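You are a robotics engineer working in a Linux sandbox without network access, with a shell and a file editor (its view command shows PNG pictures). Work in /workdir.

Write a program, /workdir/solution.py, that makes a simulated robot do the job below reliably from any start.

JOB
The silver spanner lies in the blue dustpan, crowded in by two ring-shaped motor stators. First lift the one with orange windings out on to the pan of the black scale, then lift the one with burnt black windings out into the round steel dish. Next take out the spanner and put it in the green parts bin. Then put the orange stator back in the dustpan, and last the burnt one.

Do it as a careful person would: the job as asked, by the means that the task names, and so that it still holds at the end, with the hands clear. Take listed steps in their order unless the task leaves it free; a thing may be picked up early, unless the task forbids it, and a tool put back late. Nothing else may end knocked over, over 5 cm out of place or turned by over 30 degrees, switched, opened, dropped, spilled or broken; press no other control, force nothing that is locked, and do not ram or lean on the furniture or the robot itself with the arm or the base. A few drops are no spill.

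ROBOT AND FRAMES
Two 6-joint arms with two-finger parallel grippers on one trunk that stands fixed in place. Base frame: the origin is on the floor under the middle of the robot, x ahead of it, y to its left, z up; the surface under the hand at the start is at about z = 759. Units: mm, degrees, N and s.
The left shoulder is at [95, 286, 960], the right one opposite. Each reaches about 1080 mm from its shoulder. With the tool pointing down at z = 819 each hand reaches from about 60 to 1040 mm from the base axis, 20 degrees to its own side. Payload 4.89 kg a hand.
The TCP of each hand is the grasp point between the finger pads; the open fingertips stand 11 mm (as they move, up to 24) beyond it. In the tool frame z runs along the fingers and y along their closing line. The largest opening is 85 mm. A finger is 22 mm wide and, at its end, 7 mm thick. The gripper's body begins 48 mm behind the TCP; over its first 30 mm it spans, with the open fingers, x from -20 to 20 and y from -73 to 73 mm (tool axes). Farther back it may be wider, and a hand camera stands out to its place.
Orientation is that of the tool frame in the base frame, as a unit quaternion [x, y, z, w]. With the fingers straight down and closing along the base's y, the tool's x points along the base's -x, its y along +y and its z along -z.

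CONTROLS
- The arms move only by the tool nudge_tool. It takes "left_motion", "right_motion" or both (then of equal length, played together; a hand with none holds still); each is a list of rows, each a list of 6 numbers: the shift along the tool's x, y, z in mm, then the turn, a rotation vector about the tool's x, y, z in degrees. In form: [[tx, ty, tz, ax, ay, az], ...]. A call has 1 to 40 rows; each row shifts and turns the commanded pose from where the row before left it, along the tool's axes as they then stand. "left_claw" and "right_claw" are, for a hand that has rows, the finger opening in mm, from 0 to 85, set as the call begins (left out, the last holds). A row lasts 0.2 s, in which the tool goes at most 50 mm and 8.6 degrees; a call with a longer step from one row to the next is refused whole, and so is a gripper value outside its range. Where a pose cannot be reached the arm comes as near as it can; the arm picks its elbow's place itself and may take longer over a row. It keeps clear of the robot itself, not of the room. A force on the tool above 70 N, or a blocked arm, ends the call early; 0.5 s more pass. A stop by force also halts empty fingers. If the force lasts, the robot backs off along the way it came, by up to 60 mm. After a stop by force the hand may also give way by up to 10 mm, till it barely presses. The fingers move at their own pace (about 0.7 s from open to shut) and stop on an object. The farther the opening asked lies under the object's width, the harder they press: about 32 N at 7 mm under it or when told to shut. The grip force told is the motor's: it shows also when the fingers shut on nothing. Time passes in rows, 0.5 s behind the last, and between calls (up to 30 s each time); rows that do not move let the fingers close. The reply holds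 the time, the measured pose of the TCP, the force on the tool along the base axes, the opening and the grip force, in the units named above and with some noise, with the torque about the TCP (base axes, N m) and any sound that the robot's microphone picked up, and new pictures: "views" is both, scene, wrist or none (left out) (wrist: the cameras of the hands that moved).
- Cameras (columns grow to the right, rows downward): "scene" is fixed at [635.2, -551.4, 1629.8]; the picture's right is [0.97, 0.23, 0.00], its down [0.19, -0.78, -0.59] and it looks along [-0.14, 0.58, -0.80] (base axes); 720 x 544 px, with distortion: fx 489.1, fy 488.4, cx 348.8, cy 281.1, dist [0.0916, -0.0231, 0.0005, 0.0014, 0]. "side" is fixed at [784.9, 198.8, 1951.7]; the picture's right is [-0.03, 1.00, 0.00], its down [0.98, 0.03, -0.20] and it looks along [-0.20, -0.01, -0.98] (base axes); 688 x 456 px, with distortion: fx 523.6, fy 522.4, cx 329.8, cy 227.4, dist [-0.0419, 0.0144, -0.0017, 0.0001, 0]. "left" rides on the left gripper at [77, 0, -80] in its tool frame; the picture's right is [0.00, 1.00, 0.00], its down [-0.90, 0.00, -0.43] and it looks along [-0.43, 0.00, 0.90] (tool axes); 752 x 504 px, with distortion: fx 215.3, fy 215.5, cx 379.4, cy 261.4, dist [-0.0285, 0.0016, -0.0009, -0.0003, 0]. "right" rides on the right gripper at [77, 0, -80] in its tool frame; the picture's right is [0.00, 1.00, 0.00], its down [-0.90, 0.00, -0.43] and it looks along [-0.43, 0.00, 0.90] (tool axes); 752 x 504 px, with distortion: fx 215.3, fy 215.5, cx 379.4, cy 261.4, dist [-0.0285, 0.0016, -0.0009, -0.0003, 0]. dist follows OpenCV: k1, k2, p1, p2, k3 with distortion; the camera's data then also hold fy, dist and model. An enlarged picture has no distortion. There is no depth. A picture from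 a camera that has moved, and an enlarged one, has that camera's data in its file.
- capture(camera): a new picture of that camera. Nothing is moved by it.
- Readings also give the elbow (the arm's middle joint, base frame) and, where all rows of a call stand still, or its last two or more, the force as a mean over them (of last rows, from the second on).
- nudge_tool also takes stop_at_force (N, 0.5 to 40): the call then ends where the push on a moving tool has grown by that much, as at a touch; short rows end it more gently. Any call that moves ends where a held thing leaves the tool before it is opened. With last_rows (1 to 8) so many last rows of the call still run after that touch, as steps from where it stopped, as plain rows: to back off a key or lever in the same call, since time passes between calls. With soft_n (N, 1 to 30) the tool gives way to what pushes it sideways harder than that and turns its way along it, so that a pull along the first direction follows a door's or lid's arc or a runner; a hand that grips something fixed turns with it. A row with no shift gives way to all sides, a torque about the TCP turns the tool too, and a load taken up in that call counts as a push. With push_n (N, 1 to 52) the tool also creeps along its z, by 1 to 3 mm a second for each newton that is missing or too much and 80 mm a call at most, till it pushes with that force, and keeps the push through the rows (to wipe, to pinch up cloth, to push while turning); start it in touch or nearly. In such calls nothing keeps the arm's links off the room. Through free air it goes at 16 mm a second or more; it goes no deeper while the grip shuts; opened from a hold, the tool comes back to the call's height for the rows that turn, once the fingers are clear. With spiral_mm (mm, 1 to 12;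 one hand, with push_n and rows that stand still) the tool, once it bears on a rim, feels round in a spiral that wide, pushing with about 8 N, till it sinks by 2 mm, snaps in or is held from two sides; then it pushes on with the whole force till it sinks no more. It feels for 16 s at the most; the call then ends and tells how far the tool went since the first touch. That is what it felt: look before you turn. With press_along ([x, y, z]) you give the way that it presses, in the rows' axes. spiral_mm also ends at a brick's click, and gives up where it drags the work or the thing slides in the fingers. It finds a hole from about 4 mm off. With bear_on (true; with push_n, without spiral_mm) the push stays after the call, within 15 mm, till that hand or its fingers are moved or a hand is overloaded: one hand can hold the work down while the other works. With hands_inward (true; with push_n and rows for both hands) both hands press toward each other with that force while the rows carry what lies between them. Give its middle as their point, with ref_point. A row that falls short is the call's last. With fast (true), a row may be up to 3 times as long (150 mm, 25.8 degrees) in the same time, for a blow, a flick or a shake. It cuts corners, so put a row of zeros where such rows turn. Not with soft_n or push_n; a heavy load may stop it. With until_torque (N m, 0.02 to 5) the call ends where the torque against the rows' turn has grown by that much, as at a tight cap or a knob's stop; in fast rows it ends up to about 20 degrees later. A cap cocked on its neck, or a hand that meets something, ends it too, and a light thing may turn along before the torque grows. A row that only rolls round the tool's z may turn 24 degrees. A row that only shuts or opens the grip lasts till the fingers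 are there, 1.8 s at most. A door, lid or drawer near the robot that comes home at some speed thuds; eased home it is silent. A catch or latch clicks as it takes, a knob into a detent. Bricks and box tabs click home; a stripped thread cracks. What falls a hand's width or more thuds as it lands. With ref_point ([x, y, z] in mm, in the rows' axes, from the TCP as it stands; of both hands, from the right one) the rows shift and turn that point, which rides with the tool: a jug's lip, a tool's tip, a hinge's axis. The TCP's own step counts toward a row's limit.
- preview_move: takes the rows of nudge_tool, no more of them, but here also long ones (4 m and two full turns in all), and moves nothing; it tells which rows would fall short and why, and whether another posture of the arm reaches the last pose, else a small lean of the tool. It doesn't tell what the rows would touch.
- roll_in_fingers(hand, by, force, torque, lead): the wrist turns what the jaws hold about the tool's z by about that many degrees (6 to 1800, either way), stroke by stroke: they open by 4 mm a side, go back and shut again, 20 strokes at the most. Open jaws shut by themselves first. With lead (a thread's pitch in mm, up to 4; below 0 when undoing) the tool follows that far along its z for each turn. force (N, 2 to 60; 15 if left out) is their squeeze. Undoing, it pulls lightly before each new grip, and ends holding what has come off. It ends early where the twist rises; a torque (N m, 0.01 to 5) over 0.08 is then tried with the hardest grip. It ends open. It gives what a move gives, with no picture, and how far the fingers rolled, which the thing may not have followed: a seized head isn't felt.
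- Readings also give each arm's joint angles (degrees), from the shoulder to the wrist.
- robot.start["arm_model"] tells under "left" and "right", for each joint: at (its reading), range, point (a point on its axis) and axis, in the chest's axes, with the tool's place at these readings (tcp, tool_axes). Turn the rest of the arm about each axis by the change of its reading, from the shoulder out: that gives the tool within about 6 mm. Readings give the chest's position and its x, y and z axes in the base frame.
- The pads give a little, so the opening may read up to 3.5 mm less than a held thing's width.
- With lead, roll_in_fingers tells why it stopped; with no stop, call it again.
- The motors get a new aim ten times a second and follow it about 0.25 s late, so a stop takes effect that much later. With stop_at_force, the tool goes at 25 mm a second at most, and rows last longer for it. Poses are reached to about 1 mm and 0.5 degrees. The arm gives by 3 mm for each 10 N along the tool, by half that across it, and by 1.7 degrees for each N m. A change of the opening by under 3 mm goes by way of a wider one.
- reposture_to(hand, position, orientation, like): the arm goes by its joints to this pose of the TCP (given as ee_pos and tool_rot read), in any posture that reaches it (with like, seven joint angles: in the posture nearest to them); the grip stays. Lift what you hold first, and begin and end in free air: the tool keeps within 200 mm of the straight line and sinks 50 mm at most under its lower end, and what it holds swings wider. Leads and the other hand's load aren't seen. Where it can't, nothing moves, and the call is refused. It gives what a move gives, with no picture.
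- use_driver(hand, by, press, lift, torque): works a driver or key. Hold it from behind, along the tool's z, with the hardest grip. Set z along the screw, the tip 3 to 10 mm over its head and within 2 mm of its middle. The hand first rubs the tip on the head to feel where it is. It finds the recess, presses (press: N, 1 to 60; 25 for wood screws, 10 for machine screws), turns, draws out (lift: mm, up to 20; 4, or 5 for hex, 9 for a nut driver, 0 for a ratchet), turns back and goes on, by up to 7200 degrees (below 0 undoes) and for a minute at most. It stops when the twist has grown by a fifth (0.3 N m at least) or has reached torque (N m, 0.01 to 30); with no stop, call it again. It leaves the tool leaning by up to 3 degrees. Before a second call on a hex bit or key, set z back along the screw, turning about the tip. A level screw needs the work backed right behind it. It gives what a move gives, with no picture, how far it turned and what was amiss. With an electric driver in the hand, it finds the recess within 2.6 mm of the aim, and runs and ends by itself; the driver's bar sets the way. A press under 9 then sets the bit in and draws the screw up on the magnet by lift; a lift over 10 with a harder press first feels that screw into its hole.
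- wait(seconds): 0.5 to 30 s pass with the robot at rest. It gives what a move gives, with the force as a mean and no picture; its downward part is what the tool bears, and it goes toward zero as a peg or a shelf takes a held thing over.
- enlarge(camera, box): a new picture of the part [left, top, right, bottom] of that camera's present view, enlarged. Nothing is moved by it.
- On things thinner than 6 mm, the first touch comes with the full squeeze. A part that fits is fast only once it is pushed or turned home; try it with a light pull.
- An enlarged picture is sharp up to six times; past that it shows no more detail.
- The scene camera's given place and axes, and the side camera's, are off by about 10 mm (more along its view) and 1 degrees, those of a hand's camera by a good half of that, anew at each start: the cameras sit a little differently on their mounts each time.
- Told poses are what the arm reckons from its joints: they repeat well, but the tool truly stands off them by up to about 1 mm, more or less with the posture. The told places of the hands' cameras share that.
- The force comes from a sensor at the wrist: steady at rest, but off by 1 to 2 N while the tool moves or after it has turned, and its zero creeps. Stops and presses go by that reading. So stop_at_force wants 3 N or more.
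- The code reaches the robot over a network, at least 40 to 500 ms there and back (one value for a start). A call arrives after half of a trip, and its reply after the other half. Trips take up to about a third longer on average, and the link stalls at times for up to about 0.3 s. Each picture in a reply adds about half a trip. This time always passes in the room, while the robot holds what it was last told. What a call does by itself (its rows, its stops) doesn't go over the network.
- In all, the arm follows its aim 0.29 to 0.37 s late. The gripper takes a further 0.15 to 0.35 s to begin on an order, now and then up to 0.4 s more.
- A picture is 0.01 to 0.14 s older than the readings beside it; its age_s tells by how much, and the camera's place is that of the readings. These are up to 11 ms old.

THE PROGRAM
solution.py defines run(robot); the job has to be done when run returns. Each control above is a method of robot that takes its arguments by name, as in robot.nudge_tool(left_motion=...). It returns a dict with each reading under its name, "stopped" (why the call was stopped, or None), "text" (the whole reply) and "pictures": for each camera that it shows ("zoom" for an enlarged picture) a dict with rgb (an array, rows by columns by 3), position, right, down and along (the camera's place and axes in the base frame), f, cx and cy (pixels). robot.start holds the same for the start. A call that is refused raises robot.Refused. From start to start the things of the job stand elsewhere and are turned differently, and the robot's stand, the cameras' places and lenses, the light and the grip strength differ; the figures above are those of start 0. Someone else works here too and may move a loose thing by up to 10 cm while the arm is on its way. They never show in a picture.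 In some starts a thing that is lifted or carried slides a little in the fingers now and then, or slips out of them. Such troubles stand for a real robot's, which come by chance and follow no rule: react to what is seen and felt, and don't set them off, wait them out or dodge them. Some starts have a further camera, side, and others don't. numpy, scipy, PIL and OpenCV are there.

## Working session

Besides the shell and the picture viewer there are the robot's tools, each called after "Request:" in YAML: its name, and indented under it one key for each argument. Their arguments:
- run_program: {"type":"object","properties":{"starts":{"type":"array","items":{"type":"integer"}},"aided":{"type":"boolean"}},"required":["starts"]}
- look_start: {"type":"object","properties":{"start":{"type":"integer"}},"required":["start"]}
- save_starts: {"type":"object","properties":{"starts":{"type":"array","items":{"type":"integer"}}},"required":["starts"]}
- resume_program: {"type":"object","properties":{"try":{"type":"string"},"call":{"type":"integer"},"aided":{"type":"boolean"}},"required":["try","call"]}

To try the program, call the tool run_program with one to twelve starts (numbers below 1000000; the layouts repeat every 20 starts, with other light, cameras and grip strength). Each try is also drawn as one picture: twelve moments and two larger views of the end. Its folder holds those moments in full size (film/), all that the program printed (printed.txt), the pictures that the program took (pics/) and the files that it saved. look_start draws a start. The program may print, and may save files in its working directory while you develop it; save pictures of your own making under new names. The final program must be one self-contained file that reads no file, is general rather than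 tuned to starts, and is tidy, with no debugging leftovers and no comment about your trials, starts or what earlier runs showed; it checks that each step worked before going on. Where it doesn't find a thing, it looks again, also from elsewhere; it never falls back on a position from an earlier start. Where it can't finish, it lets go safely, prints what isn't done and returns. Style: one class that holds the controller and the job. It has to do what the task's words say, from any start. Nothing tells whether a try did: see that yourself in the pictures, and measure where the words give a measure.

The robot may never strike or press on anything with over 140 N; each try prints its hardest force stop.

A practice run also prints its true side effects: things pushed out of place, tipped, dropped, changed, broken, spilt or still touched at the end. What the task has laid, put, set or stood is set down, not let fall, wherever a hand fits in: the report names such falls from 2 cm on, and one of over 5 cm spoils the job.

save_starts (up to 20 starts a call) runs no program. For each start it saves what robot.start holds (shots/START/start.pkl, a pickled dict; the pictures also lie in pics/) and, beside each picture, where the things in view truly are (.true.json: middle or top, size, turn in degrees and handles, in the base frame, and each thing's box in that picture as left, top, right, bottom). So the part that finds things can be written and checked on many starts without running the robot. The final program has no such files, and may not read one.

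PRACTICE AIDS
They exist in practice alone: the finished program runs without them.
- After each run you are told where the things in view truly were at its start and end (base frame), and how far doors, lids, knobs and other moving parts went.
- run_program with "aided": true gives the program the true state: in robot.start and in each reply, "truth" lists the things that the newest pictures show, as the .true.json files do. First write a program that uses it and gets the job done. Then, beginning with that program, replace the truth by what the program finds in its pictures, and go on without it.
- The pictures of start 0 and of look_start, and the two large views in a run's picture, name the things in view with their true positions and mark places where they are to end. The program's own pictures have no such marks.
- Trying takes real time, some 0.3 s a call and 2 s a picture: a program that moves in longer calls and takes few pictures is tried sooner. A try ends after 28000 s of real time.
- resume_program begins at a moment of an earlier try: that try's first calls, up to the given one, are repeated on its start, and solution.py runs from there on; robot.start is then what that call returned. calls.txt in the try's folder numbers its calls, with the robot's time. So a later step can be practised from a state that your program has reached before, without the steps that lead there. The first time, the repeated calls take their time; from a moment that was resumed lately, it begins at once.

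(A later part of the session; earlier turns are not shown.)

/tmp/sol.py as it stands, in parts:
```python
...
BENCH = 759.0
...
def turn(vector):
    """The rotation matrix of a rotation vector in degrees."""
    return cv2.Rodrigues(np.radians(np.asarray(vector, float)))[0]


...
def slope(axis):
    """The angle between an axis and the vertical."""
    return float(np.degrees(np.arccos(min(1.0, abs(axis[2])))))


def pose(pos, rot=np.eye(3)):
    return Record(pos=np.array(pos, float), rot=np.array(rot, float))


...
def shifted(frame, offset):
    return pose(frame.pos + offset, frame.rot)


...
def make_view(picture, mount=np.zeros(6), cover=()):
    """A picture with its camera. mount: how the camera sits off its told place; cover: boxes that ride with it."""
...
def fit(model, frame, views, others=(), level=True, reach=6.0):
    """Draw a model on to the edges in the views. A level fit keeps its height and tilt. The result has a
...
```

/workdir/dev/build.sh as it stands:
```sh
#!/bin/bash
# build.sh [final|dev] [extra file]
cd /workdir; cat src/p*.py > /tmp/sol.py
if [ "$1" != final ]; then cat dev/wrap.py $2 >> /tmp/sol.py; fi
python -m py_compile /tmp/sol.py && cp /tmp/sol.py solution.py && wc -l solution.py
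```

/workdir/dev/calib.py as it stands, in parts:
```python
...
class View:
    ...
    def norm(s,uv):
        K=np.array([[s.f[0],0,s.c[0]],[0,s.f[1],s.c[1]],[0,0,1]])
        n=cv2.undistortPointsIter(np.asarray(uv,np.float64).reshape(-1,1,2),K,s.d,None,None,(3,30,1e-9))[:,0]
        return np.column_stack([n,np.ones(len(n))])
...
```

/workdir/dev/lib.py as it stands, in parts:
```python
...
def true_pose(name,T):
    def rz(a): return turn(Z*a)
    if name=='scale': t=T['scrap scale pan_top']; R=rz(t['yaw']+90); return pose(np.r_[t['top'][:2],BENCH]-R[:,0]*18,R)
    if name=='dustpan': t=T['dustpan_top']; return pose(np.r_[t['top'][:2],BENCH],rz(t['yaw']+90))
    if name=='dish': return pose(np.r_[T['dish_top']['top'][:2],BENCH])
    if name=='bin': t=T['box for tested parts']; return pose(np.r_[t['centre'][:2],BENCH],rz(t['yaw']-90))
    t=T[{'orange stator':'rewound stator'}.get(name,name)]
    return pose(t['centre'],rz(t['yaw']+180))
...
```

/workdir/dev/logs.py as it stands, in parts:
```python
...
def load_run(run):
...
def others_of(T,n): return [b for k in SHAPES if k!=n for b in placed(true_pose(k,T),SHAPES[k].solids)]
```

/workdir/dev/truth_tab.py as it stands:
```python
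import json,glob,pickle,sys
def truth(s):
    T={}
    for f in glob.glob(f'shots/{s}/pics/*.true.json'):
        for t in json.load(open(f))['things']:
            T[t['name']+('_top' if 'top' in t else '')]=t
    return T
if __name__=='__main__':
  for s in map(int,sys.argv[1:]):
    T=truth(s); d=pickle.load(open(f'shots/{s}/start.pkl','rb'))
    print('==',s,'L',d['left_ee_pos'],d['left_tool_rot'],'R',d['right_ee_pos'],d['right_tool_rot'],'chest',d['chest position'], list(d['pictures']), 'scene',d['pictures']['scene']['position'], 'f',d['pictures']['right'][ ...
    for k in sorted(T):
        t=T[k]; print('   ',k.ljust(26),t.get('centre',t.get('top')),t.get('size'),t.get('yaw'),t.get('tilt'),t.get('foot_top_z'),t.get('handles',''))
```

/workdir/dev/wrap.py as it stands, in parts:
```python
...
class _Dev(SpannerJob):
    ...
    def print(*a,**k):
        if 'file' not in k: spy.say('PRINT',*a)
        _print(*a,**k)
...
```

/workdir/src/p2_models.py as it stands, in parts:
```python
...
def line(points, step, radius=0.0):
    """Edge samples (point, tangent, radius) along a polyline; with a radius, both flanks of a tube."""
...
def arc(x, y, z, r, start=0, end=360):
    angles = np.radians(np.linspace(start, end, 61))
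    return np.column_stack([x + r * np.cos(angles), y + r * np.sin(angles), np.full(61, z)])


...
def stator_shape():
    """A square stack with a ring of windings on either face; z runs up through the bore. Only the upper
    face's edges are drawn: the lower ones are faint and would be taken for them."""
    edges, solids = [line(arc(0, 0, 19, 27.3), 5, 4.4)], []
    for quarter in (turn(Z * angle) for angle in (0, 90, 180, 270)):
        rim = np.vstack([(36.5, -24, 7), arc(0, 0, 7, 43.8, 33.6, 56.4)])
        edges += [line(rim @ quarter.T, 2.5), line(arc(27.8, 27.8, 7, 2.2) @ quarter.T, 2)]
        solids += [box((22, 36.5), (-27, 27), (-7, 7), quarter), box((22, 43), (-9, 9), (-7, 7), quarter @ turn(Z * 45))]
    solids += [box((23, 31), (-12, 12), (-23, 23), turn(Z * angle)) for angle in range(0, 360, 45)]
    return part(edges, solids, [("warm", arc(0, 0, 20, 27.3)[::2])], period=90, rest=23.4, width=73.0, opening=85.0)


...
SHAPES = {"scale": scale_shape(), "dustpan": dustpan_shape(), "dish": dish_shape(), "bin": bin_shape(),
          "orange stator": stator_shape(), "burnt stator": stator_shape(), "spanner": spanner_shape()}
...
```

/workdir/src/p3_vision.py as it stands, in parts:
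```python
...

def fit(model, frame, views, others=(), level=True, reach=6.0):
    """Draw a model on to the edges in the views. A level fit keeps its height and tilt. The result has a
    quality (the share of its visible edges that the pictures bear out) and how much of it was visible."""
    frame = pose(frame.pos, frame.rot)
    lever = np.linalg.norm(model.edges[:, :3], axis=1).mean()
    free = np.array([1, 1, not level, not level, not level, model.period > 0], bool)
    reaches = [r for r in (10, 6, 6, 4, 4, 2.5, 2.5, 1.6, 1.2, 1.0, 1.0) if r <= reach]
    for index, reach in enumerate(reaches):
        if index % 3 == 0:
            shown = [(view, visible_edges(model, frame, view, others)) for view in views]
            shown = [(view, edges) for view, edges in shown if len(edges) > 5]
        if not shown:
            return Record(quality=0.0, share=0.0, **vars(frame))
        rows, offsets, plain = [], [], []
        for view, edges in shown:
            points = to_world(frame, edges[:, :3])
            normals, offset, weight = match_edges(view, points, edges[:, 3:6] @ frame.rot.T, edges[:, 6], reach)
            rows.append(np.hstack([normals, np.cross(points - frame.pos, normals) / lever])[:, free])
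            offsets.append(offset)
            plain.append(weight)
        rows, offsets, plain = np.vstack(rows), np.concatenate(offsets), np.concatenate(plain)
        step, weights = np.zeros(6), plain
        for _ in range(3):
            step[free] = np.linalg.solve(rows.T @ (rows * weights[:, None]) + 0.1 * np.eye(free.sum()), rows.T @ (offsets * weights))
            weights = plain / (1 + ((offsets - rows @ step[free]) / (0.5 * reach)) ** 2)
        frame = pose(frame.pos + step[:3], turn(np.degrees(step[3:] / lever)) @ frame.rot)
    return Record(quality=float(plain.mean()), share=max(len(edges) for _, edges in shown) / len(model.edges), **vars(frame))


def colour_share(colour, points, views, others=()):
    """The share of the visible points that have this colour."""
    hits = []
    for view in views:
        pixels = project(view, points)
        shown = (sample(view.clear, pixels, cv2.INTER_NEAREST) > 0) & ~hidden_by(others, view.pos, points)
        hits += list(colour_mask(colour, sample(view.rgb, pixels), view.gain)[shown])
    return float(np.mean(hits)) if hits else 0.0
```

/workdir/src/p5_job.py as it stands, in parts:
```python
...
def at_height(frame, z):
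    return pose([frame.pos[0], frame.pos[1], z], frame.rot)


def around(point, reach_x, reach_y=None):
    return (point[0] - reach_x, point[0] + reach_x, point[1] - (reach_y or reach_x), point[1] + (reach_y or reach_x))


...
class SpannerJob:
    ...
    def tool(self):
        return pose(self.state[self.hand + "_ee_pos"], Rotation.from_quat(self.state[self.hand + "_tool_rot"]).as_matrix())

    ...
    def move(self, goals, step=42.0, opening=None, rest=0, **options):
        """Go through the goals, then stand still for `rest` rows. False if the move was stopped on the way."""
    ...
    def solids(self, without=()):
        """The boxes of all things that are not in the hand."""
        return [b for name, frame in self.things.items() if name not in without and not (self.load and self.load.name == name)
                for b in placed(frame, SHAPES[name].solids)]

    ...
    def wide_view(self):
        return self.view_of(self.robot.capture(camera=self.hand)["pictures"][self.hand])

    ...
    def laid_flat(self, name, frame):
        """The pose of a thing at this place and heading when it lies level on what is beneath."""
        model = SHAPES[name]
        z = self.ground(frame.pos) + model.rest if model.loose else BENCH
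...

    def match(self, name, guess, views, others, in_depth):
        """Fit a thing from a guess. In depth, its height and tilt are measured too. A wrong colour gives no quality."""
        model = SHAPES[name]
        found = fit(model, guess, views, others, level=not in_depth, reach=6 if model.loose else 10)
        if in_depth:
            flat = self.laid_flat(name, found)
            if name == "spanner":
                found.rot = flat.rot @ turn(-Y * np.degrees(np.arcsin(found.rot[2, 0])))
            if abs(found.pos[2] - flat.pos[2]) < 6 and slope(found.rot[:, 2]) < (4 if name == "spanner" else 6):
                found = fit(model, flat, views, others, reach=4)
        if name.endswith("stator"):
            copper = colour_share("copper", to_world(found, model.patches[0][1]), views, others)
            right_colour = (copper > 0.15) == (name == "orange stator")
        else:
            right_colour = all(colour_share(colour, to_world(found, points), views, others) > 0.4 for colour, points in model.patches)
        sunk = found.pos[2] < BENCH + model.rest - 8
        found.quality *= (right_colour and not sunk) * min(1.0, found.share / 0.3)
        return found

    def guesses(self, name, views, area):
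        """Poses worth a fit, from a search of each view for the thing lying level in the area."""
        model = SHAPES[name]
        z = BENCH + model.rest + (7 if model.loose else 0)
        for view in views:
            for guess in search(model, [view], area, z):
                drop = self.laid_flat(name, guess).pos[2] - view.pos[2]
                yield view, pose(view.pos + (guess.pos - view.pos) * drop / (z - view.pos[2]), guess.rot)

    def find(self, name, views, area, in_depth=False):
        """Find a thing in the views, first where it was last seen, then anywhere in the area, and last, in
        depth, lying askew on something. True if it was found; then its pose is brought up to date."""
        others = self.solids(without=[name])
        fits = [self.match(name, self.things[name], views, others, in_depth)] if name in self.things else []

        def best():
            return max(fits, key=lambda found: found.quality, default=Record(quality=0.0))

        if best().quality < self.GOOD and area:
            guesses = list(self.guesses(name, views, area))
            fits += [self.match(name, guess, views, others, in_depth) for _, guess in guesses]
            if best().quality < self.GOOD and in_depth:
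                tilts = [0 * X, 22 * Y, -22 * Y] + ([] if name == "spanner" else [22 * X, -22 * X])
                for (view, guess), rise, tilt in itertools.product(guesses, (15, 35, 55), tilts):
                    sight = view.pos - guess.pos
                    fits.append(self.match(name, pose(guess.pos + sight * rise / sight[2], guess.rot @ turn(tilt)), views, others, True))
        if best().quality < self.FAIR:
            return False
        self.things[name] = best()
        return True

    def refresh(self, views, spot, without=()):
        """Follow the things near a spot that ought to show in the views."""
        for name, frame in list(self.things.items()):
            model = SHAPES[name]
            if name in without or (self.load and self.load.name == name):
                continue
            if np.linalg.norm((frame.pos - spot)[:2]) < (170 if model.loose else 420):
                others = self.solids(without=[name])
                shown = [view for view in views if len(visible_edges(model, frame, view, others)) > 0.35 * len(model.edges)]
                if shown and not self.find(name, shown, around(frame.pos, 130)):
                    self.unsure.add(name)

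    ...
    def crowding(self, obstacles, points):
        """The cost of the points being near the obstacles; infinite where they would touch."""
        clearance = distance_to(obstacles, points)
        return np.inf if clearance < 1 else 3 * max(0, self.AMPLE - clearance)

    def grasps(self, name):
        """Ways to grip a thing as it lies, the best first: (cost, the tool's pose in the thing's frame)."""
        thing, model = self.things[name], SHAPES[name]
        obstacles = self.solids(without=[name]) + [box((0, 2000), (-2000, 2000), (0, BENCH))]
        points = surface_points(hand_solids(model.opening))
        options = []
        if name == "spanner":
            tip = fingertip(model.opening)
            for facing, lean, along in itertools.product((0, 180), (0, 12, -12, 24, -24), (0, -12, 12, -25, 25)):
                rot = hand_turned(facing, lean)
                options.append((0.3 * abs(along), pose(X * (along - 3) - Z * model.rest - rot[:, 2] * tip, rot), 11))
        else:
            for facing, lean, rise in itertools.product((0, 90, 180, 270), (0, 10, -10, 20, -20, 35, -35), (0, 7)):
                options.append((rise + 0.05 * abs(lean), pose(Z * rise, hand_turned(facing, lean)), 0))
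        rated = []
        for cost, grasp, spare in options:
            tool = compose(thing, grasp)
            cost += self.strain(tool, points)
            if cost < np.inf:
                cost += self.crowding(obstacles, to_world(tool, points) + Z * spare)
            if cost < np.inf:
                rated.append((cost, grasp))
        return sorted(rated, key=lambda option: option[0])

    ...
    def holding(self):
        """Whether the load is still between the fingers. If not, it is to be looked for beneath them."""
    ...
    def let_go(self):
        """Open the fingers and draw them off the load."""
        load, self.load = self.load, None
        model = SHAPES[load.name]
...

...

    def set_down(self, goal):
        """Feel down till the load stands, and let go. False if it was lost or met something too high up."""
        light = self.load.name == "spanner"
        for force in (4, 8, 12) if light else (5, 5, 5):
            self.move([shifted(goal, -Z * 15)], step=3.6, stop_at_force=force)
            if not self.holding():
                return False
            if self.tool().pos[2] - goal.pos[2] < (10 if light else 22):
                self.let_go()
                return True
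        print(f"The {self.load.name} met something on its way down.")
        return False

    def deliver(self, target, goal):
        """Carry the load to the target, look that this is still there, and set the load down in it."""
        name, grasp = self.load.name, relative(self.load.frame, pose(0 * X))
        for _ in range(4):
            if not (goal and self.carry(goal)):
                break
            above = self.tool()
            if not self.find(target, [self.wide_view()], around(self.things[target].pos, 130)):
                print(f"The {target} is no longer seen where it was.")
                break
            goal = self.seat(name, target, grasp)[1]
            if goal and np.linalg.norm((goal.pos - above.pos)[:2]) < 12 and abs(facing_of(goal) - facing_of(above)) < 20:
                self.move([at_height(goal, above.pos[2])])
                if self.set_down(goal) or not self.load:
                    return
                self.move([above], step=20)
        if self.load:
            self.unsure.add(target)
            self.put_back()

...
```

```bash
cd /workdir; cat dev/wrap.py dev/lib.py dev/logs.py; cat /tmp/t9.py
```

```text
# ================= dev wrapper =================
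import pickle as _pk, time as _time, traceback as _tb
_TN={'orange stator':'rewound stator','bin':'box for tested parts','scale':'scrap scale pan_top','dustpan':'dustpan_top','dish':'dish_top'}
def _true_pose(name,T):
    t=T.get(_TN.get(name,name))
    if t is None: return None
    rz=lambda a: turn(Z*a)
    if name=='scale': R=rz(t['yaw']+90); return pose(np.r_[t['top'][:2],BENCH]-R[:,0]*18,R)
    if name=='dustpan': return pose(np.r_[t['top'][:2],BENCH],rz(t['yaw']+90))
    if name=='dish': return pose(np.r_[t['top'][:2],BENCH])
    if name=='bin': return pose(np.r_[t['centre'][:2],BENCH],rz(t['yaw']-90))
    return pose(t['centre'],rz(t['yaw']+180))
class _Spy:
    def __init__(s,r):
        s.r=r; s.Refused=r.Refused; s.start=r.start; s.log=[('start',{},r.start)]; s.T={}; s.f=open('dev.txt','w'); s.t=0; s.job=None; s.hook=None; s.note(r.start)
    def say(s,*a): print(f'[{len(s.log):3d} {s.t:6.1f}]',*a,file=s.f,flush=True)
    def note(s,o):
        s.t=o.get('time_s',s.t)
        for t in o.get('truth') or []:
            k=t['name']+('_top' if 'top' in t else ''); c=np.array(t.get('centre',t.get('top')))
            if k in s.T:
                c0=np.array(s.T[k].get('centre',s.T[k].get('top'))); held=s.job and s.job.load and _TN.get(s.job.load.name,s.job.load.name)==k
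                if np.linalg.norm(c-c0)>4 and not held and c0[0]<960 and 'shield' not in k and 'bearing' not in k: s.say('EVENT moved',k,c0,'->',c,t['yaw'],t.get('tilt'))
            s.T[k]=t
    def __getattr__(s,n):
        def call(**k):
            if s.hook:
                o=s.hook(s,n,k)
                if o is not None: return o
            return s.raw(n,k)
        return call
    def raw(s,n,k):
        o=getattr(s.r,n)(**k); s.log.append((n,k,o)); s.note(o)
        h='left' if 'left_motion' in k else 'right'
        if n=='nudge_tool':
            s.say(' move',h[0],len(k[h+'_motion']),{a:b for a,b in k.items() if 'motion' not in a},o[h+'_ee_pos'],'w',o[h+'_width'],'F',o[h+'_force'],(o['stopped'] or '')[:75],*['SOUND '+str(o[x]) for x in o if 'sound' in x])
            j=s.job
            if j and j.load and o.get('truth'):
                t=s.T[_TN.get(j.load.name,j.load.name)]; tool=pose(o[h+'_ee_pos'],Rotation.from_quat(o[h+'_tool_rot']).as_matrix())
                s.say('   inhand',np.round(to_local(tool,t['centre'])-j.load.frame.pos),'tilt',t['tilt'])
        if n=='preview_move': s.say(' preview',o['text'][:160].replace('\n',' '))
        return o
_print=print
class _Dev(SpannerJob):
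    def find(s,name,views,area,in_depth=False):
        t0=_time.process_time(); s._q=[]; ok=super().find(name,views,area,in_depth); t=_true_pose(name,s.robot.T); f=s.things.get(name)
        q=sorted(s._q,key=lambda x:-x.quality); top=q[0] if q else None
        rival=next((x for x in q if np.linalg.norm(x.pos-top.pos)>12),None)
        msg=f'find {name} n{len(views)} {"deep" if in_depth else ""} {"OK" if ok else "MISS"} q {top.quality:.2f} sh {top.share:.2f} rival {rival.quality if rival else 0:.2f} tried {len(q)}' if q else 'find none'
        if t and top: msg+=f' err {np.round(top.pos-t.pos,1)} yaw {wrap(heading(top.rot[:,0])-heading(t.rot[:,0]),SHAPES[name].period or 1e-3):.1f} tilt {slope(top.rot[:,2]):.0f}'+(' BAD' if ok and np.linalg.norm(top.pos-t.pos)>6 else '')
        elif top: msg+=f' at {np.round(top.pos,1)} yaw {heading(top.rot[:,0]):.0f} tilt {slope(top.rot[:,2]):.0f}'
        s.robot.say(msg,f'{_time.process_time()-t0:.1f}s'); return ok
    def match(s,*a):
        f=super().match(*a); s._q.append(f); return f
    def calibrate_camera(s):
        v=super().calibrate_camera(); s.robot.say('mount',s.hand,np.round(s.mounts[s.hand],2),len(v)); return v
    def plan(s,name,target):
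        t0=_time.process_time(); P=super().plan(name,target)
        if P:
            g=P.grasp
            p=compose(s.things[name],g); c,q=s.seat(name,target,g)
            s.robot.say('plan',name,target,s.hand,'grasp',np.round(g.pos),f'facing {facing_of(p):.0f} slope {slope(p.rot[:,2]):.0f} -> seat',np.round(q.pos),f'facing {facing_of(q):.0f} cost {c:.1f} {_time.process_time()-t0:.1f}s')
        return P
def run(robot):
    global print
    spy=_Spy(robot); job=_Dev(spy); spy.job=job
    def print(*a,**k):
        if 'file' not in k: spy.say('PRINT',*a)
        _print(*a,**k)
    if '_setup' in globals(): _setup(spy,job)
    try: job.run()
    except Exception: spy.say('CRASH',_tb.format_exc()); _print('CRASH',_tb.format_exc()[-600:])
    finally: _pk.dump(spy.log,open('log.pkl','wb'))
import pickle,sys,time,glob
for f in sorted(glob.glob('/workdir/src/p[1-5]*.py')): exec(compile(open(f).read(),f,'exec'))
np.set_printoptions(precision=1,suppress=True,linewidth=200)
from truth_tab import truth
from mosaic import mos
import cal2
def true_pose(name,T):
    def rz(a): return turn(Z*a)
    if name=='scale': t=T['scrap scale pan_top']; R=rz(t['yaw']+90); return pose(np.r_[t['top'][:2],BENCH]-R[:,0]*18,R)
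    if name=='dustpan': t=T['dustpan_top']; return pose(np.r_[t['top'][:2],BENCH],rz(t['yaw']+90))
    if name=='dish': return pose(np.r_[T['dish_top']['top'][:2],BENCH])
    if name=='bin': t=T['box for tested parts']; return pose(np.r_[t['centre'][:2],BENCH],rz(t['yaw']-90))
    t=T[{'orange stator':'rewound stator'}.get(name,name)]
    return pose(t['centre'],rz(t['yaw']+180))
def err(name,f,t):
    m=SHAPES[name]; return f"d {f.pos-t.pos} yaw {wrap(heading(f.rot[:,0])-heading(t.rot[:,0]),m.period or 1e-3):5.1f} tilt {slope(f.rot[:,2]):4.1f} q {getattr(f,'quality',0):.2f} sh {getattr(f,'share',0):.2f}"
def draw(view,model,frame,im=None,others=(),crop=None):
    if im is None: im=view.rgb[...,::-1].copy()
    e=visible_edges(model,frame,view,others)
    if len(e):
        P=to_world(frame,e[:,:3]); n,off,w=match_edges(view,P,e[:,3:6]@frame.rot.T,e[:,6],1.0)
        for p,k in zip(project(view,P+n*e[:,6:]),w): cv2.circle(im,(int(p[0]*8),int(p[1]*8)),10,(0,255,0) if k>.4 else (0,0,255),-1,cv2.LINE_AA,3)
    return im
_c={}
def load_old(s):
    """views of the first aided runs: list of (tag,hand,view,truth)"""
    L=pickle.load(open(f'/workdir/runs/004_start{s}/log.pkl','rb'))
    fix={h:cal2.calibrate([cal2.View(o['pictures'][h]) for t,o in L if t.startswith('cal') or t=='start'],(420,1000,-650,900))[0] for h in('right','left')}
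    T=truth(s); out=[]; last={}
    for t,o in L:
        if 'right_ee_pos' in o: last=o
        for x in o.get('truth') or []: T=dict(T); T[x['name']+('_top' if 'top' in x else '')]=x
        for c,p in o.get('pictures',{}).items():
            h=min(('left','right'),key=lambda h:np.linalg.norm(np.array(last[h+'_ee_pos'])-p['position']))
            if c in('scene','side'): continue
            tool=pose(last[h+'_ee_pos'],Rotation.from_quat(last[h+'_tool_rot']).as_matrix())
            cover=placed(tool,hand_solids(min(85,last[h+'_width']))[:8])
            out.append((t,h,(p,fix[h],cover),T))
    return out
"""Load the views of a dev run: list of Record(i,hand,kind,view,T,width,tool)"""
from lib import *
import re
def load_run(run):
    L=pickle.load(open(f'/workdir/runs/{run}/log.pkl','rb')); txt=open(f'/workdir/runs/{run}/dev.txt').read()
    M={h:np.array(m.split(),float) for h,m in re.findall(r'mount (\w+) \[(.*?)\]',txt)}
    st={};T={};out=[]
    for i,(n,k,o) in enumerate(L):
        if 'right_ee_pos' in o: st=o
        for x in o.get('truth') or []: T=dict(T); T[x['name']+('_top' if 'top' in x else '')]=x
        if n in('capture','enlarge') and k['camera'] in M:
            h=k['camera']; tool=pose(st[h+'_ee_pos'],Rotation.from_quat(st[h+'_tool_rot']).as_matrix()); w=float(np.clip(st[h+'_width'],0,85))
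            out.append(Record(i=i+1,hand=h,kind=n,args=(list(o['pictures'].values())[0],M[h],placed(tool,hand_solids(w)[:8])),T=T,width=w,tool=tool))
    return out
def others_of(T,n): return [b for k in SHAPES if k!=n for b in placed(true_pose(k,T),SHAPES[k].solids)]
import sys; sys.path.insert(0,'dev')
from logs import *
rng=np.random.default_rng(0)
for run in('007_start100','007_start107'):
    D=[d for d in load_run(run) if d.kind=='enlarge' and d.width>80]
    k=0
    for a,b in zip(D,D[1:]):
        if b.i-a.i!=3 or np.linalg.norm(a.tool.pos-b.tool.pos)<85 or abs(a.tool.pos[2]-b.tool.pos[2])>3: continue
        k+=1
        if k>9: break
        V=[make_view(*a.args),make_view(*b.args)]; mid=(a.tool.pos+b.tool.pos)/2
        n=min(('orange stator','burnt stator','spanner'),key=lambda n:np.linalg.norm((true_pose(n,a.T).pos-mid-[20,0,0])[:2]))
        m=SHAPES[n]; t=true_pose(n,a.T); o=others_of(a.T,n)
        f=fit(m,t,V,o,True,6); g=fit(m,t,V,o,False,6)
        good=0; bad=[]
        for _ in range(12):
            s=pose(t.pos+rng.normal(0,[2,2,8]),turn(rng.normal(0,[10,10,4]))@t.rot) ; s.pos[:2]+=(s.pos[2]-t.pos[2])*(V[0].pos+V[1].pos-2*t.pos)[:2]/(2*V[0].pos[2]-2*t.pos[2])
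            h=fit(m,s,V,o,False,6)
            if np.linalg.norm(h.pos-g.pos)<2.5: good+=1
            else: bad.append(round(h.quality,2))
        print(a.i,a.hand[0],n[:6],err(n,f,t),'|',err(n,g,t),good,sorted(bad)[::-1][:4])
```

```bash
cd /workdir; cat > /tmp/t10.py <<'E'
import sys; sys.path.insert(0,'dev')
from logs import *
rng=np.random.default_rng(0)
def shape(bottom):
    m=stator_shape()
    if bottom:
        extra=[]
        for quarter in (turn(Z * angle) for angle in (0, 90, 180, 270)):
            rim = np.vstack([(36.5, -24, -7), arc(0, 0, -7, 43.8, 33.6, 56.4)])
            extra.append(line(rim@quarter.T,bottom))
        m.edges=np.vstack([m.edges]+extra)
    return m
MS=[shape(0),shape(2.5),shape(4)]
for run in('007_start100','007_start107'):
    D=[d for d in load_run(run) if d.kind=='enlarge' and d.width>80]
    k=0
    for a,b in zip(D,D[1:]):
        if b.i-a.i!=3 or np.linalg.norm(a.tool.pos-b.tool.pos)<85 or abs(a.tool.pos[2]-b.tool.pos[2])>3: continue
        mid=(a.tool.pos+b.tool.pos)/2
        n=min(('orange stator','burnt stator','spanner'),key=lambda n:np.linalg.norm((true_pose(n,a.T).pos-mid-[20,0,0])[:2]))
        if n=='spanner': continue
        k+=1
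        if k>8: break
        V=[make_view(*a.args),make_view(*b.args)]
        t=true_pose(n,a.T); o=others_of(a.T,n); s=f'{a.i} {a.hand[0]} {n[:5]} z{t.pos[2]:.0f}'
        for m in MS:
            fs=[fit(m,pose(t.pos+np.r_[rng.normal(0,2,2),0],turn(Z*rng.normal(0,3))@t.rot),V,o,True,6) for _ in range(4)]
            f=max(fs,key=lambda f:f.quality); g=fit(m,f,V,o,False,6); h=fit(m,f,V,o,False,2.5)
            s+=f' | {(f.pos-t.pos)[:2]} {min(x.quality for x in fs):.2f}-{f.quality:.2f} deep {g.quality:.2f} dz {g.pos[2]-t.pos[2]:4.1f} t{slope(g.rot[:,2]):2.0f} / {h.quality:.2f} t{slope(h.rot[:,2]):2.0f}'
        print(s)
E
python /tmp/t10.py
```

```text
30 r orang z786 | [-0.55  0.39] 0.73-0.73 deep 0.76 dz -0.9 t 0 / 0.76 t 0 | [-0.51  0.44] 0.74-0.74 deep 0.75 dz -0.9 t 0 / 0.75 t 0 | [-0.52  0.42] 0.74-0.74 deep 0.76 dz -0.9 t 0 / 0.75 t 0
49 r orang z800 | [-0.56  0.1 ] 0.74-0.74 deep 0.75 dz -0.2 t 0 / 0.75 t 0 | [-0.54  0.17] 0.74-0.74 deep 0.74 dz -0.2 t 1 / 0.74 t 1 | [-0.54  0.15] 0.75-0.75 deep 0.74 dz -0.2 t 1 / 0.75 t 1
60 l burnt z786 | [ 0.3 -0.1] 0.71-0.71 deep 0.70 dz -1.8 t 1 / 0.73 t 0 | [ 0.33 -0.17] 0.69-0.70 deep 0.61 dz -8.9 t10 / 0.71 t 1 | [ 0.33 -0.15] 0.69-0.69 deep 0.67 dz -2.6 t 1 / 0.72 t 1
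81 l burnt z796 | [-2.23  0.13] 0.57-0.58 deep 0.64 dz -2.1 t 8 / 0.64 t 7 | [0.46 0.15] 0.60-0.71 deep 0.68 dz -3.4 t10 / 0.73 t 0 | [0.45 0.14] 0.60-0.73 deep 0.68 dz -3.4 t10 / 0.73 t 0
100 l burnt z796 | [-2.31  0.14] 0.57-0.58 deep 0.64 dz -2.3 t 8 / 0.61 t 6 | [0.55 0.19] 0.72-0.72 deep 0.67 dz -3.2 t10 / 0.74 t 0 | [0.55 0.18] 0.66-0.71 deep 0.66 dz -3.2 t10 / 0.72 t 0
119 l burnt z796 | [-2.29 -0.2 ] 0.57-0.57 deep 0.64 dz -1.5 t 7 / 0.62 t 7 | [ 0.55 -0.28] 0.72-0.73 deep 0.68 dz -3.1 t 9 / 0.72 t 0 | [ 0.56 -0.28] 0.57-0.72 deep 0.66 dz -2.9 t 9 / 0.73 t 0
138 l burnt z796 | [-1.78 -0.35] 0.47-0.57 deep 0.63 dz -1.7 t 7 / 0.64 t 6 | [ 0.93 -0.39] 0.72-0.75 deep 0.67 dz -3.2 t10 / 0.74 t 0 | [ 0.92 -0.39] 0.60-0.74 deep 0.67 dz -3.0 t 9 / 0.74 t 0
157 l burnt z796 | [0.62 0.01] 0.56-0.70 deep 0.64 dz -1.6 t 6 / 0.72 t 0 | [0.64 0.04] 0.73-0.73 deep 0.68 dz -3.2 t 9 / 0.73 t 0 | [0.64 0.02] 0.66-0.73 deep 0.67 dz -3.1 t 9 / 0.73 t 0
31 l orang z786 | [-0.17  2.44] 0.77-0.78 deep 0.76 dz  1.0 t 1 / 0.77 t 1 | [-0.15  2.47] 0.46-0.77 deep 0.76 dz  0.9 t 1 / 0.76 t 1 | [-0.15  2.45] 0.77-0.77 deep 0.77 dz  0.9 t 1 / 0.77 t 1
51 r orang z800 | [0.01 1.9 ] 0.75-0.75 deep 0.75 dz  0.1 t 0 / 0.75 t 0 | [0.06 1.91] 0.74-0.74 deep 0.70 dz -2.7 t 2 / 0.74 t 0 | [0.04 1.91] 0.75-0.75 deep 0.75 dz  0.1 t 0 / 0.75 t 0
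62 l burnt z786 | [-0.25  2.23] 0.71-0.71 deep 0.64 dz -1.6 t 2 / 0.70 t 1 | [-0.21  2.2 ] 0.69-0.69 deep 0.60 dz -8.6 t11 / 0.69 t 1 | [-0.22  2.21] 0.69-0.70 deep 0.70 dz  0.5 t 1 / 0.69 t 1
81 l burnt z796 | [-0.59  2.66] 0.44-0.71 deep 0.65 dz  0.1 t 3 / 0.72 t 1 | [-0.61  2.64] 0.70-0.71 deep 0.66 dz  0.2 t 4 / 0.72 t 1 | [-0.59  2.63] 0.71-0.72 deep 0.65 dz  0.1 t 4 / 0.73 t 1
123 r orang z800 | [-0.05  2.03] 0.76-0.76 deep 0.77 dz -0.5 t 0 / 0.77 t 0 | [-0.03  2.02] 0.74-0.74 deep 0.75 dz -0.5 t 0 / 0.75 t 0 | [-0.03  2.02] 0.75-0.75 deep 0.76 dz -0.5 t 0 / 0.76 t 0
143 l orang z786 | [0.06 2.84] 0.39-0.76 deep 0.77 dz  0.4 t 1 / 0.77 t 1 | [0.06 2.91] 0.73-0.73 deep 0.63 dz -6.0 t 6 / 0.74 t 1 | [0.07 2.87] 0.76-0.76 deep 0.76 dz  0.3 t 1 / 0.76 t 1
146 l orang z786 | [0.36 2.83] 0.78-0.78 deep 0.77 dz  0.5 t 0 / 0.78 t 0 | [0.36 2.96] 0.75-0.76 deep 0.68 dz -9.2 t11 / 0.76 t 1 | [0.37 2.89] 0.76-0.77 deep 0.74 dz -0.8 t 2 / 0.77 t 1
149 l burnt z796 | [-0.49  2.66] 0.69-0.70 deep 0.59 dz  1.1 t 7 / 0.72 t 0 | [-0.48  2.64] 0.71-0.71 deep 0.62 dz -0.6 t 8 / 0.73 t 1 | [-0.48  2.65] 0.72-0.72 deep 0.61 dz -0.4 t 8 / 0.73 t 1
```

```bash
cd /workdir; python - <<'E'
import re
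p='src/p2_models.py'; s=open(p).read()
s=s.replace('''    """A square stack with a ring of windings on either face; z runs up through the bore. Only the upper
    face's edges are drawn: the lower ones are faint and would be taken for them."""''','''    """A square stack with a ring of windings on either face; z runs up through the bore."""''')
s=s.replace('''        rim = np.vstack([(36.5, -24, 7), arc(0, 0, 7, 43.8, 33.6, 56.4)])
        edges += [line(rim @ quarter.T, 2.5), line(arc(27.8, 27.8, 7, 2.2) @ quarter.T, 2)]
''','''        edges += [line(np.vstack([(36.5, -24, z), arc(0, 0, z, 43.8, 33.6, 56.4)]) @ quarter.T, 2.5) for z in (7, -7)]
        edges.append(line(arc(27.8, 27.8, 7, 2.2) @ quarter.T, 2))
''')
open(p,'w').write(s)
p='src/p5_job.py'; s=open(p).read()
a=s.index('    def match(self'); b=s.index('        if name.endswith("stator"):')
s=s[:a]+'''    def match(self, name, guess, views, others, in_depth, reach):
        """Fit a thing from a guess. In depth, it may also lie askew or on top of something, if that fits clearly
        better than lying flat. A wrong colour gives no quality."""
        model = SHAPES[name]
        if in_depth:
            askew = fit(model, guess, views, others, reach, level=False)
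            if name == "spanner":
                askew.rot = self.laid_flat(name, askew).rot @ turn(-Y * np.degrees(np.arcsin(askew.rot[2, 0])))
            askew.quality -= 0.04
            found = best_of([askew] + [fit(model, self.laid_flat(name, start), views, others, reach) for start in (guess, askew)])
        else:
            found = fit(model, guess, views, others, reach)
'''+s[b:]
s=s.replace('''        sunk = found.pos[2] < BENCH + model.rest - 8
''','''        sunk = found.pos[2] < BENCH + model.rest - 6
''')
a=s.index('        others = self.solids(without=[name])\n        fits = ['); b=s.index('    def refresh')
s=s[:a]+'''        model, others = SHAPES[name], self.solids(without=[name])

        def improved(best, guesses, reach=6 if model.loose else 10):
            return best_of([best] + [self.match(name, guess, views, others, in_depth, reach) for guess in guesses])

        best = improved(Record(quality=0.0), [self.things[name]] if name in self.things else [])
        if best.quality < self.GOOD and area:
            guesses = list(self.guesses(name, views, area))
            best = improved(best, [guess for _, guess in guesses])
            if best.quality < self.GOOD and in_depth:
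                tilts = [0 * X, 22 * Y, -22 * Y] + ([] if name == "spanner" else [22 * X, -22 * X])
                best = improved(best, [pose(guess.pos + (eye - guess.pos) * rise / (eye - guess.pos)[2], guess.rot @ turn(tilt))
                                       for (eye, guess), rise, tilt in itertools.product(guesses, (15, 35, 55), tilts)])
        if best.quality > 0 and model.loose:
            best = improved(best, [shifted(best, 2.5 * way) for way in (X, -X, Y, -Y)], reach=2.5)
        if best.quality < self.FAIR:
            return False
        self.things[name] = best
        return True

'''+s[b:]
s=s.replace("yield view, pose(view.pos +","yield view.pos, pose(view.pos +")
s=s.replace('''"""Poses worth a fit, from a search of each view for the thing lying level in the area."""''','''"""Poses worth a fit, from a search of each view for the thing lying level in the area: (eye, pose)."""''')
s=s.replace("return np.inf if clearance < 1 else 3 * max(0, self.AMPLE - clearance)","return np.inf if clearance < 1 else 3 * max(0, 6 - clearance) + 0.5 * max(0, self.AMPLE - clearance)")
s=s.replace("(0, 10, -10, 20, -20, 35, -35), (0, 7)):","(0, 10, -10, 20, -20, 35, -35), (0, 4, 8)):")
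s=s.replace("self.move([at_height(goal, above.pos[2])])\n","self.move([at_height(goal, above.pos[2]), shifted(goal, Z * 28)], step=18, rest=1)\n")
open(p,'w').write(s)
p='src/p3_vision.py'; s=open(p).read()
s=s.replace("def fit(model, frame, views, others=(), level=True, reach=6.0):","def fit(model, frame, views, others, reach, level=True):")
s=s.replace('''def colour_share(''','''def best_of(fits):
    return max(fits, key=lambda found: found.quality)


def colour_share(''')
open(p,'w').write(s)
E
grep -n "inhand" runs/007_start100/dev.txt | head -30; grep -E "move.*stop_at" runs/007_start100/dev.txt | head -12
```

```text
43:[ 41   77.5]    inhand [-1. -0. -1.] tilt 1
46:[ 43   78.6]    inhand [-1. -1. -0.] tilt 0
48:[ 44   82.2]    inhand [-1.  0. -0.] tilt 0
77:[ 71  123.4]    inhand [  6.  -0. -10.] tilt 10
80:[ 73  131.3]    inhand [ 6.  0. -4.] tilt 7
83:[ 75  132.9]    inhand [ 5.  0. -5.] tilt 7
85:[ 76  138.9]    inhand [ 6.  0. -4.] tilt 7
101:[ 92  165.3]    inhand [ 3.  1. -5.] tilt 10
104:[ 94  166.6]    inhand [ 3.  0. -5.] tilt 10
106:[ 95  171.4]    inhand [ 3.  1. -4.] tilt 10
123:[111  196.7]    inhand [ 2. -1. -5.] tilt 10
126:[113  197.9]    inhand [ 1. -0. -4.] tilt 10
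128:[114  202.8]    inhand [ 1. -1. -5.] tilt 9
145:[130  228.4]    inhand [ 3.  1. -4.] tilt 9
148:[132  229.7]    inhand [ 3.  1. -4.] tilt 9
150:[133  235.2]    inhand [ 3.  1. -5.] tilt 9
167:[149  262.1]    inhand [ 0. -0. -5.] tilt 10
170:[151  263.4]    inhand [ 0. -1. -4.] tilt 9
172:[152  268.8]    inhand [-0.  0. -4.] tilt 9
208:[179  316.2]    inhand [ 1.  1. -1.] tilt 1
215:[181  317.5]    inhand [ 1.  1. -1.] tilt 1
220:[182  326.5]    inhand [0. 1. 5.] tilt 1
269:[210  368.6]    inhand [-2. -0.  1.] tilt 0
272:[212  369.8]    inhand [-2.  0.  1.] tilt 0
274:[213  373.2]    inhand [-1. -0.  0.] tilt 0
298:[236  409.6]    inhand [ 1. -0. -4.] tilt 9
301:[238  410.7]    inhand [ 0.  1. -4.] tilt 10
303:[239  416.9]    inhand [ 0. -0. -5.] tilt 10
[ 39   71.0]  move r 14 {'stop_at_force': 6} [700.6, 33.0, 792.1] w 85.2 F [0.2, -0.8, -0.1] 
[ 44   82.2]  move r 17 {'stop_at_force': 5} [639.8, -268.4, 807.2] w 73.3 F [-0.8, 0.4, -2.5] stopped in row 15 (right hand): the force on the tool changed by as much as
[ 69  114.2]  move l 14 {'stop_at_force': 6} [607.9, 35.4, 775.4] w 85.2 F [0.2, 0.1, 0.8] 
[ 76  138.9]  move l 28 {'stop_at_force': 5} [651.5, 293.0, 796.7] w 72.8 F [-0.3, -0.4, -2.4] stopped in row 27 (left hand): the force on the tool changed by as much as 
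[ 90  160.5]  move l 14 {'stop_at_force': 6} [652.2, 297.0, 798.3] w 85.2 F [-0.3, -0.1, -0.4] 
[ 95  171.4]  move l 23 {'stop_at_force': 5} [653.1, 293.5, 803.7] w 74.5 F [0.5, -0.3, -1.5] stopped in row 21 (left hand): the force on the tool changed by as much as 
[109  192.0]  move l 14 {'stop_at_force': 6} [653.5, 297.9, 797.8] w 85.2 F [0.6, 1.0, 0.6] 
[114  202.8]  move l 24 {'stop_at_force': 5} [652.1, 293.8, 802.7] w 74.5 F [-0.7, 0.0, -1.3] stopped in row 22 (left hand): the force on the tool changed by as much as 
[128  223.1]  move l 14 {'stop_at_force': 6} [654.4, 289.7, 798.3] w 85.2 F [-0.3, 0.1, 0.3] 
[133  235.2]  move l 27 {'stop_at_force': 5} [653.0, 293.4, 802.8] w 74.5 F [-0.7, 0.6, -2.0] stopped in row 25 (left hand): the force on the tool changed by as much as 
[147  256.6]  move l 14 {'stop_at_force': 6} [652.2, 298.6, 798.1] w 85.2 F [-0.2, -0.3, 0.6] 
[152  268.8]  move l 26 {'stop_at_force': 5} [653.1, 294.1, 803.3] w 74.5 F [0.6, 0.6, -1.9] stopped in row 24 (left hand): the force on the tool changed by as much as 
```

```bash
cd /workdir; python - <<'E'
p='src/p5_job.py'; s=open(p).read()
s=s.replace("                self.move([at_height(goal, above.pos[2]), shifted(goal, Z * 28)], step=18, rest=1)\n","")
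a=s.index('    def set_down(self'); b=s.index('    def deliver')
s=s[:a]+'''    def set_down(self, goal):
        """From above the goal, feel down till the load stands, and let go. False if it was lost or met something too high up."""
        light = self.load.name == "spanner"
        z = self.tool().pos[2]
        self.move([at_height(goal, z), at_height(goal, min(z, goal.pos[2] + 50))], step=20, rest=1)
        if not self.holding():
            return False
        for force in (4, 8, 12) if light else (5, 5, 5):
            self.move([shifted(goal, -Z * 15)], step=4, stop_at_force=force)
            if not self.holding():
                return False
            if self.tool().pos[2] - goal.pos[2] < (10 if light else 22):
                self.let_go()
                return True
        print(f"The {self.load.name} met something on its way down.")
        return False

'''+s[b:]
s=s.replace('''            if not self.find(target, [self.wide_view()], around(self.things[target].pos, 130)):
                print(f"The {target} is no longer seen where it was.")
                break
''','''            views = [self.wide_view()]
            if not self.find(target, views, around(self.things[target].pos, 130)):
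                print(f"The {target} is no longer seen where it was.")
                break
            self.refresh(views, goal.pos, without=[target])
''')
open(p,'w').write(s)
E
dev/build.sh dev
```

```text
1161 solution.py
```

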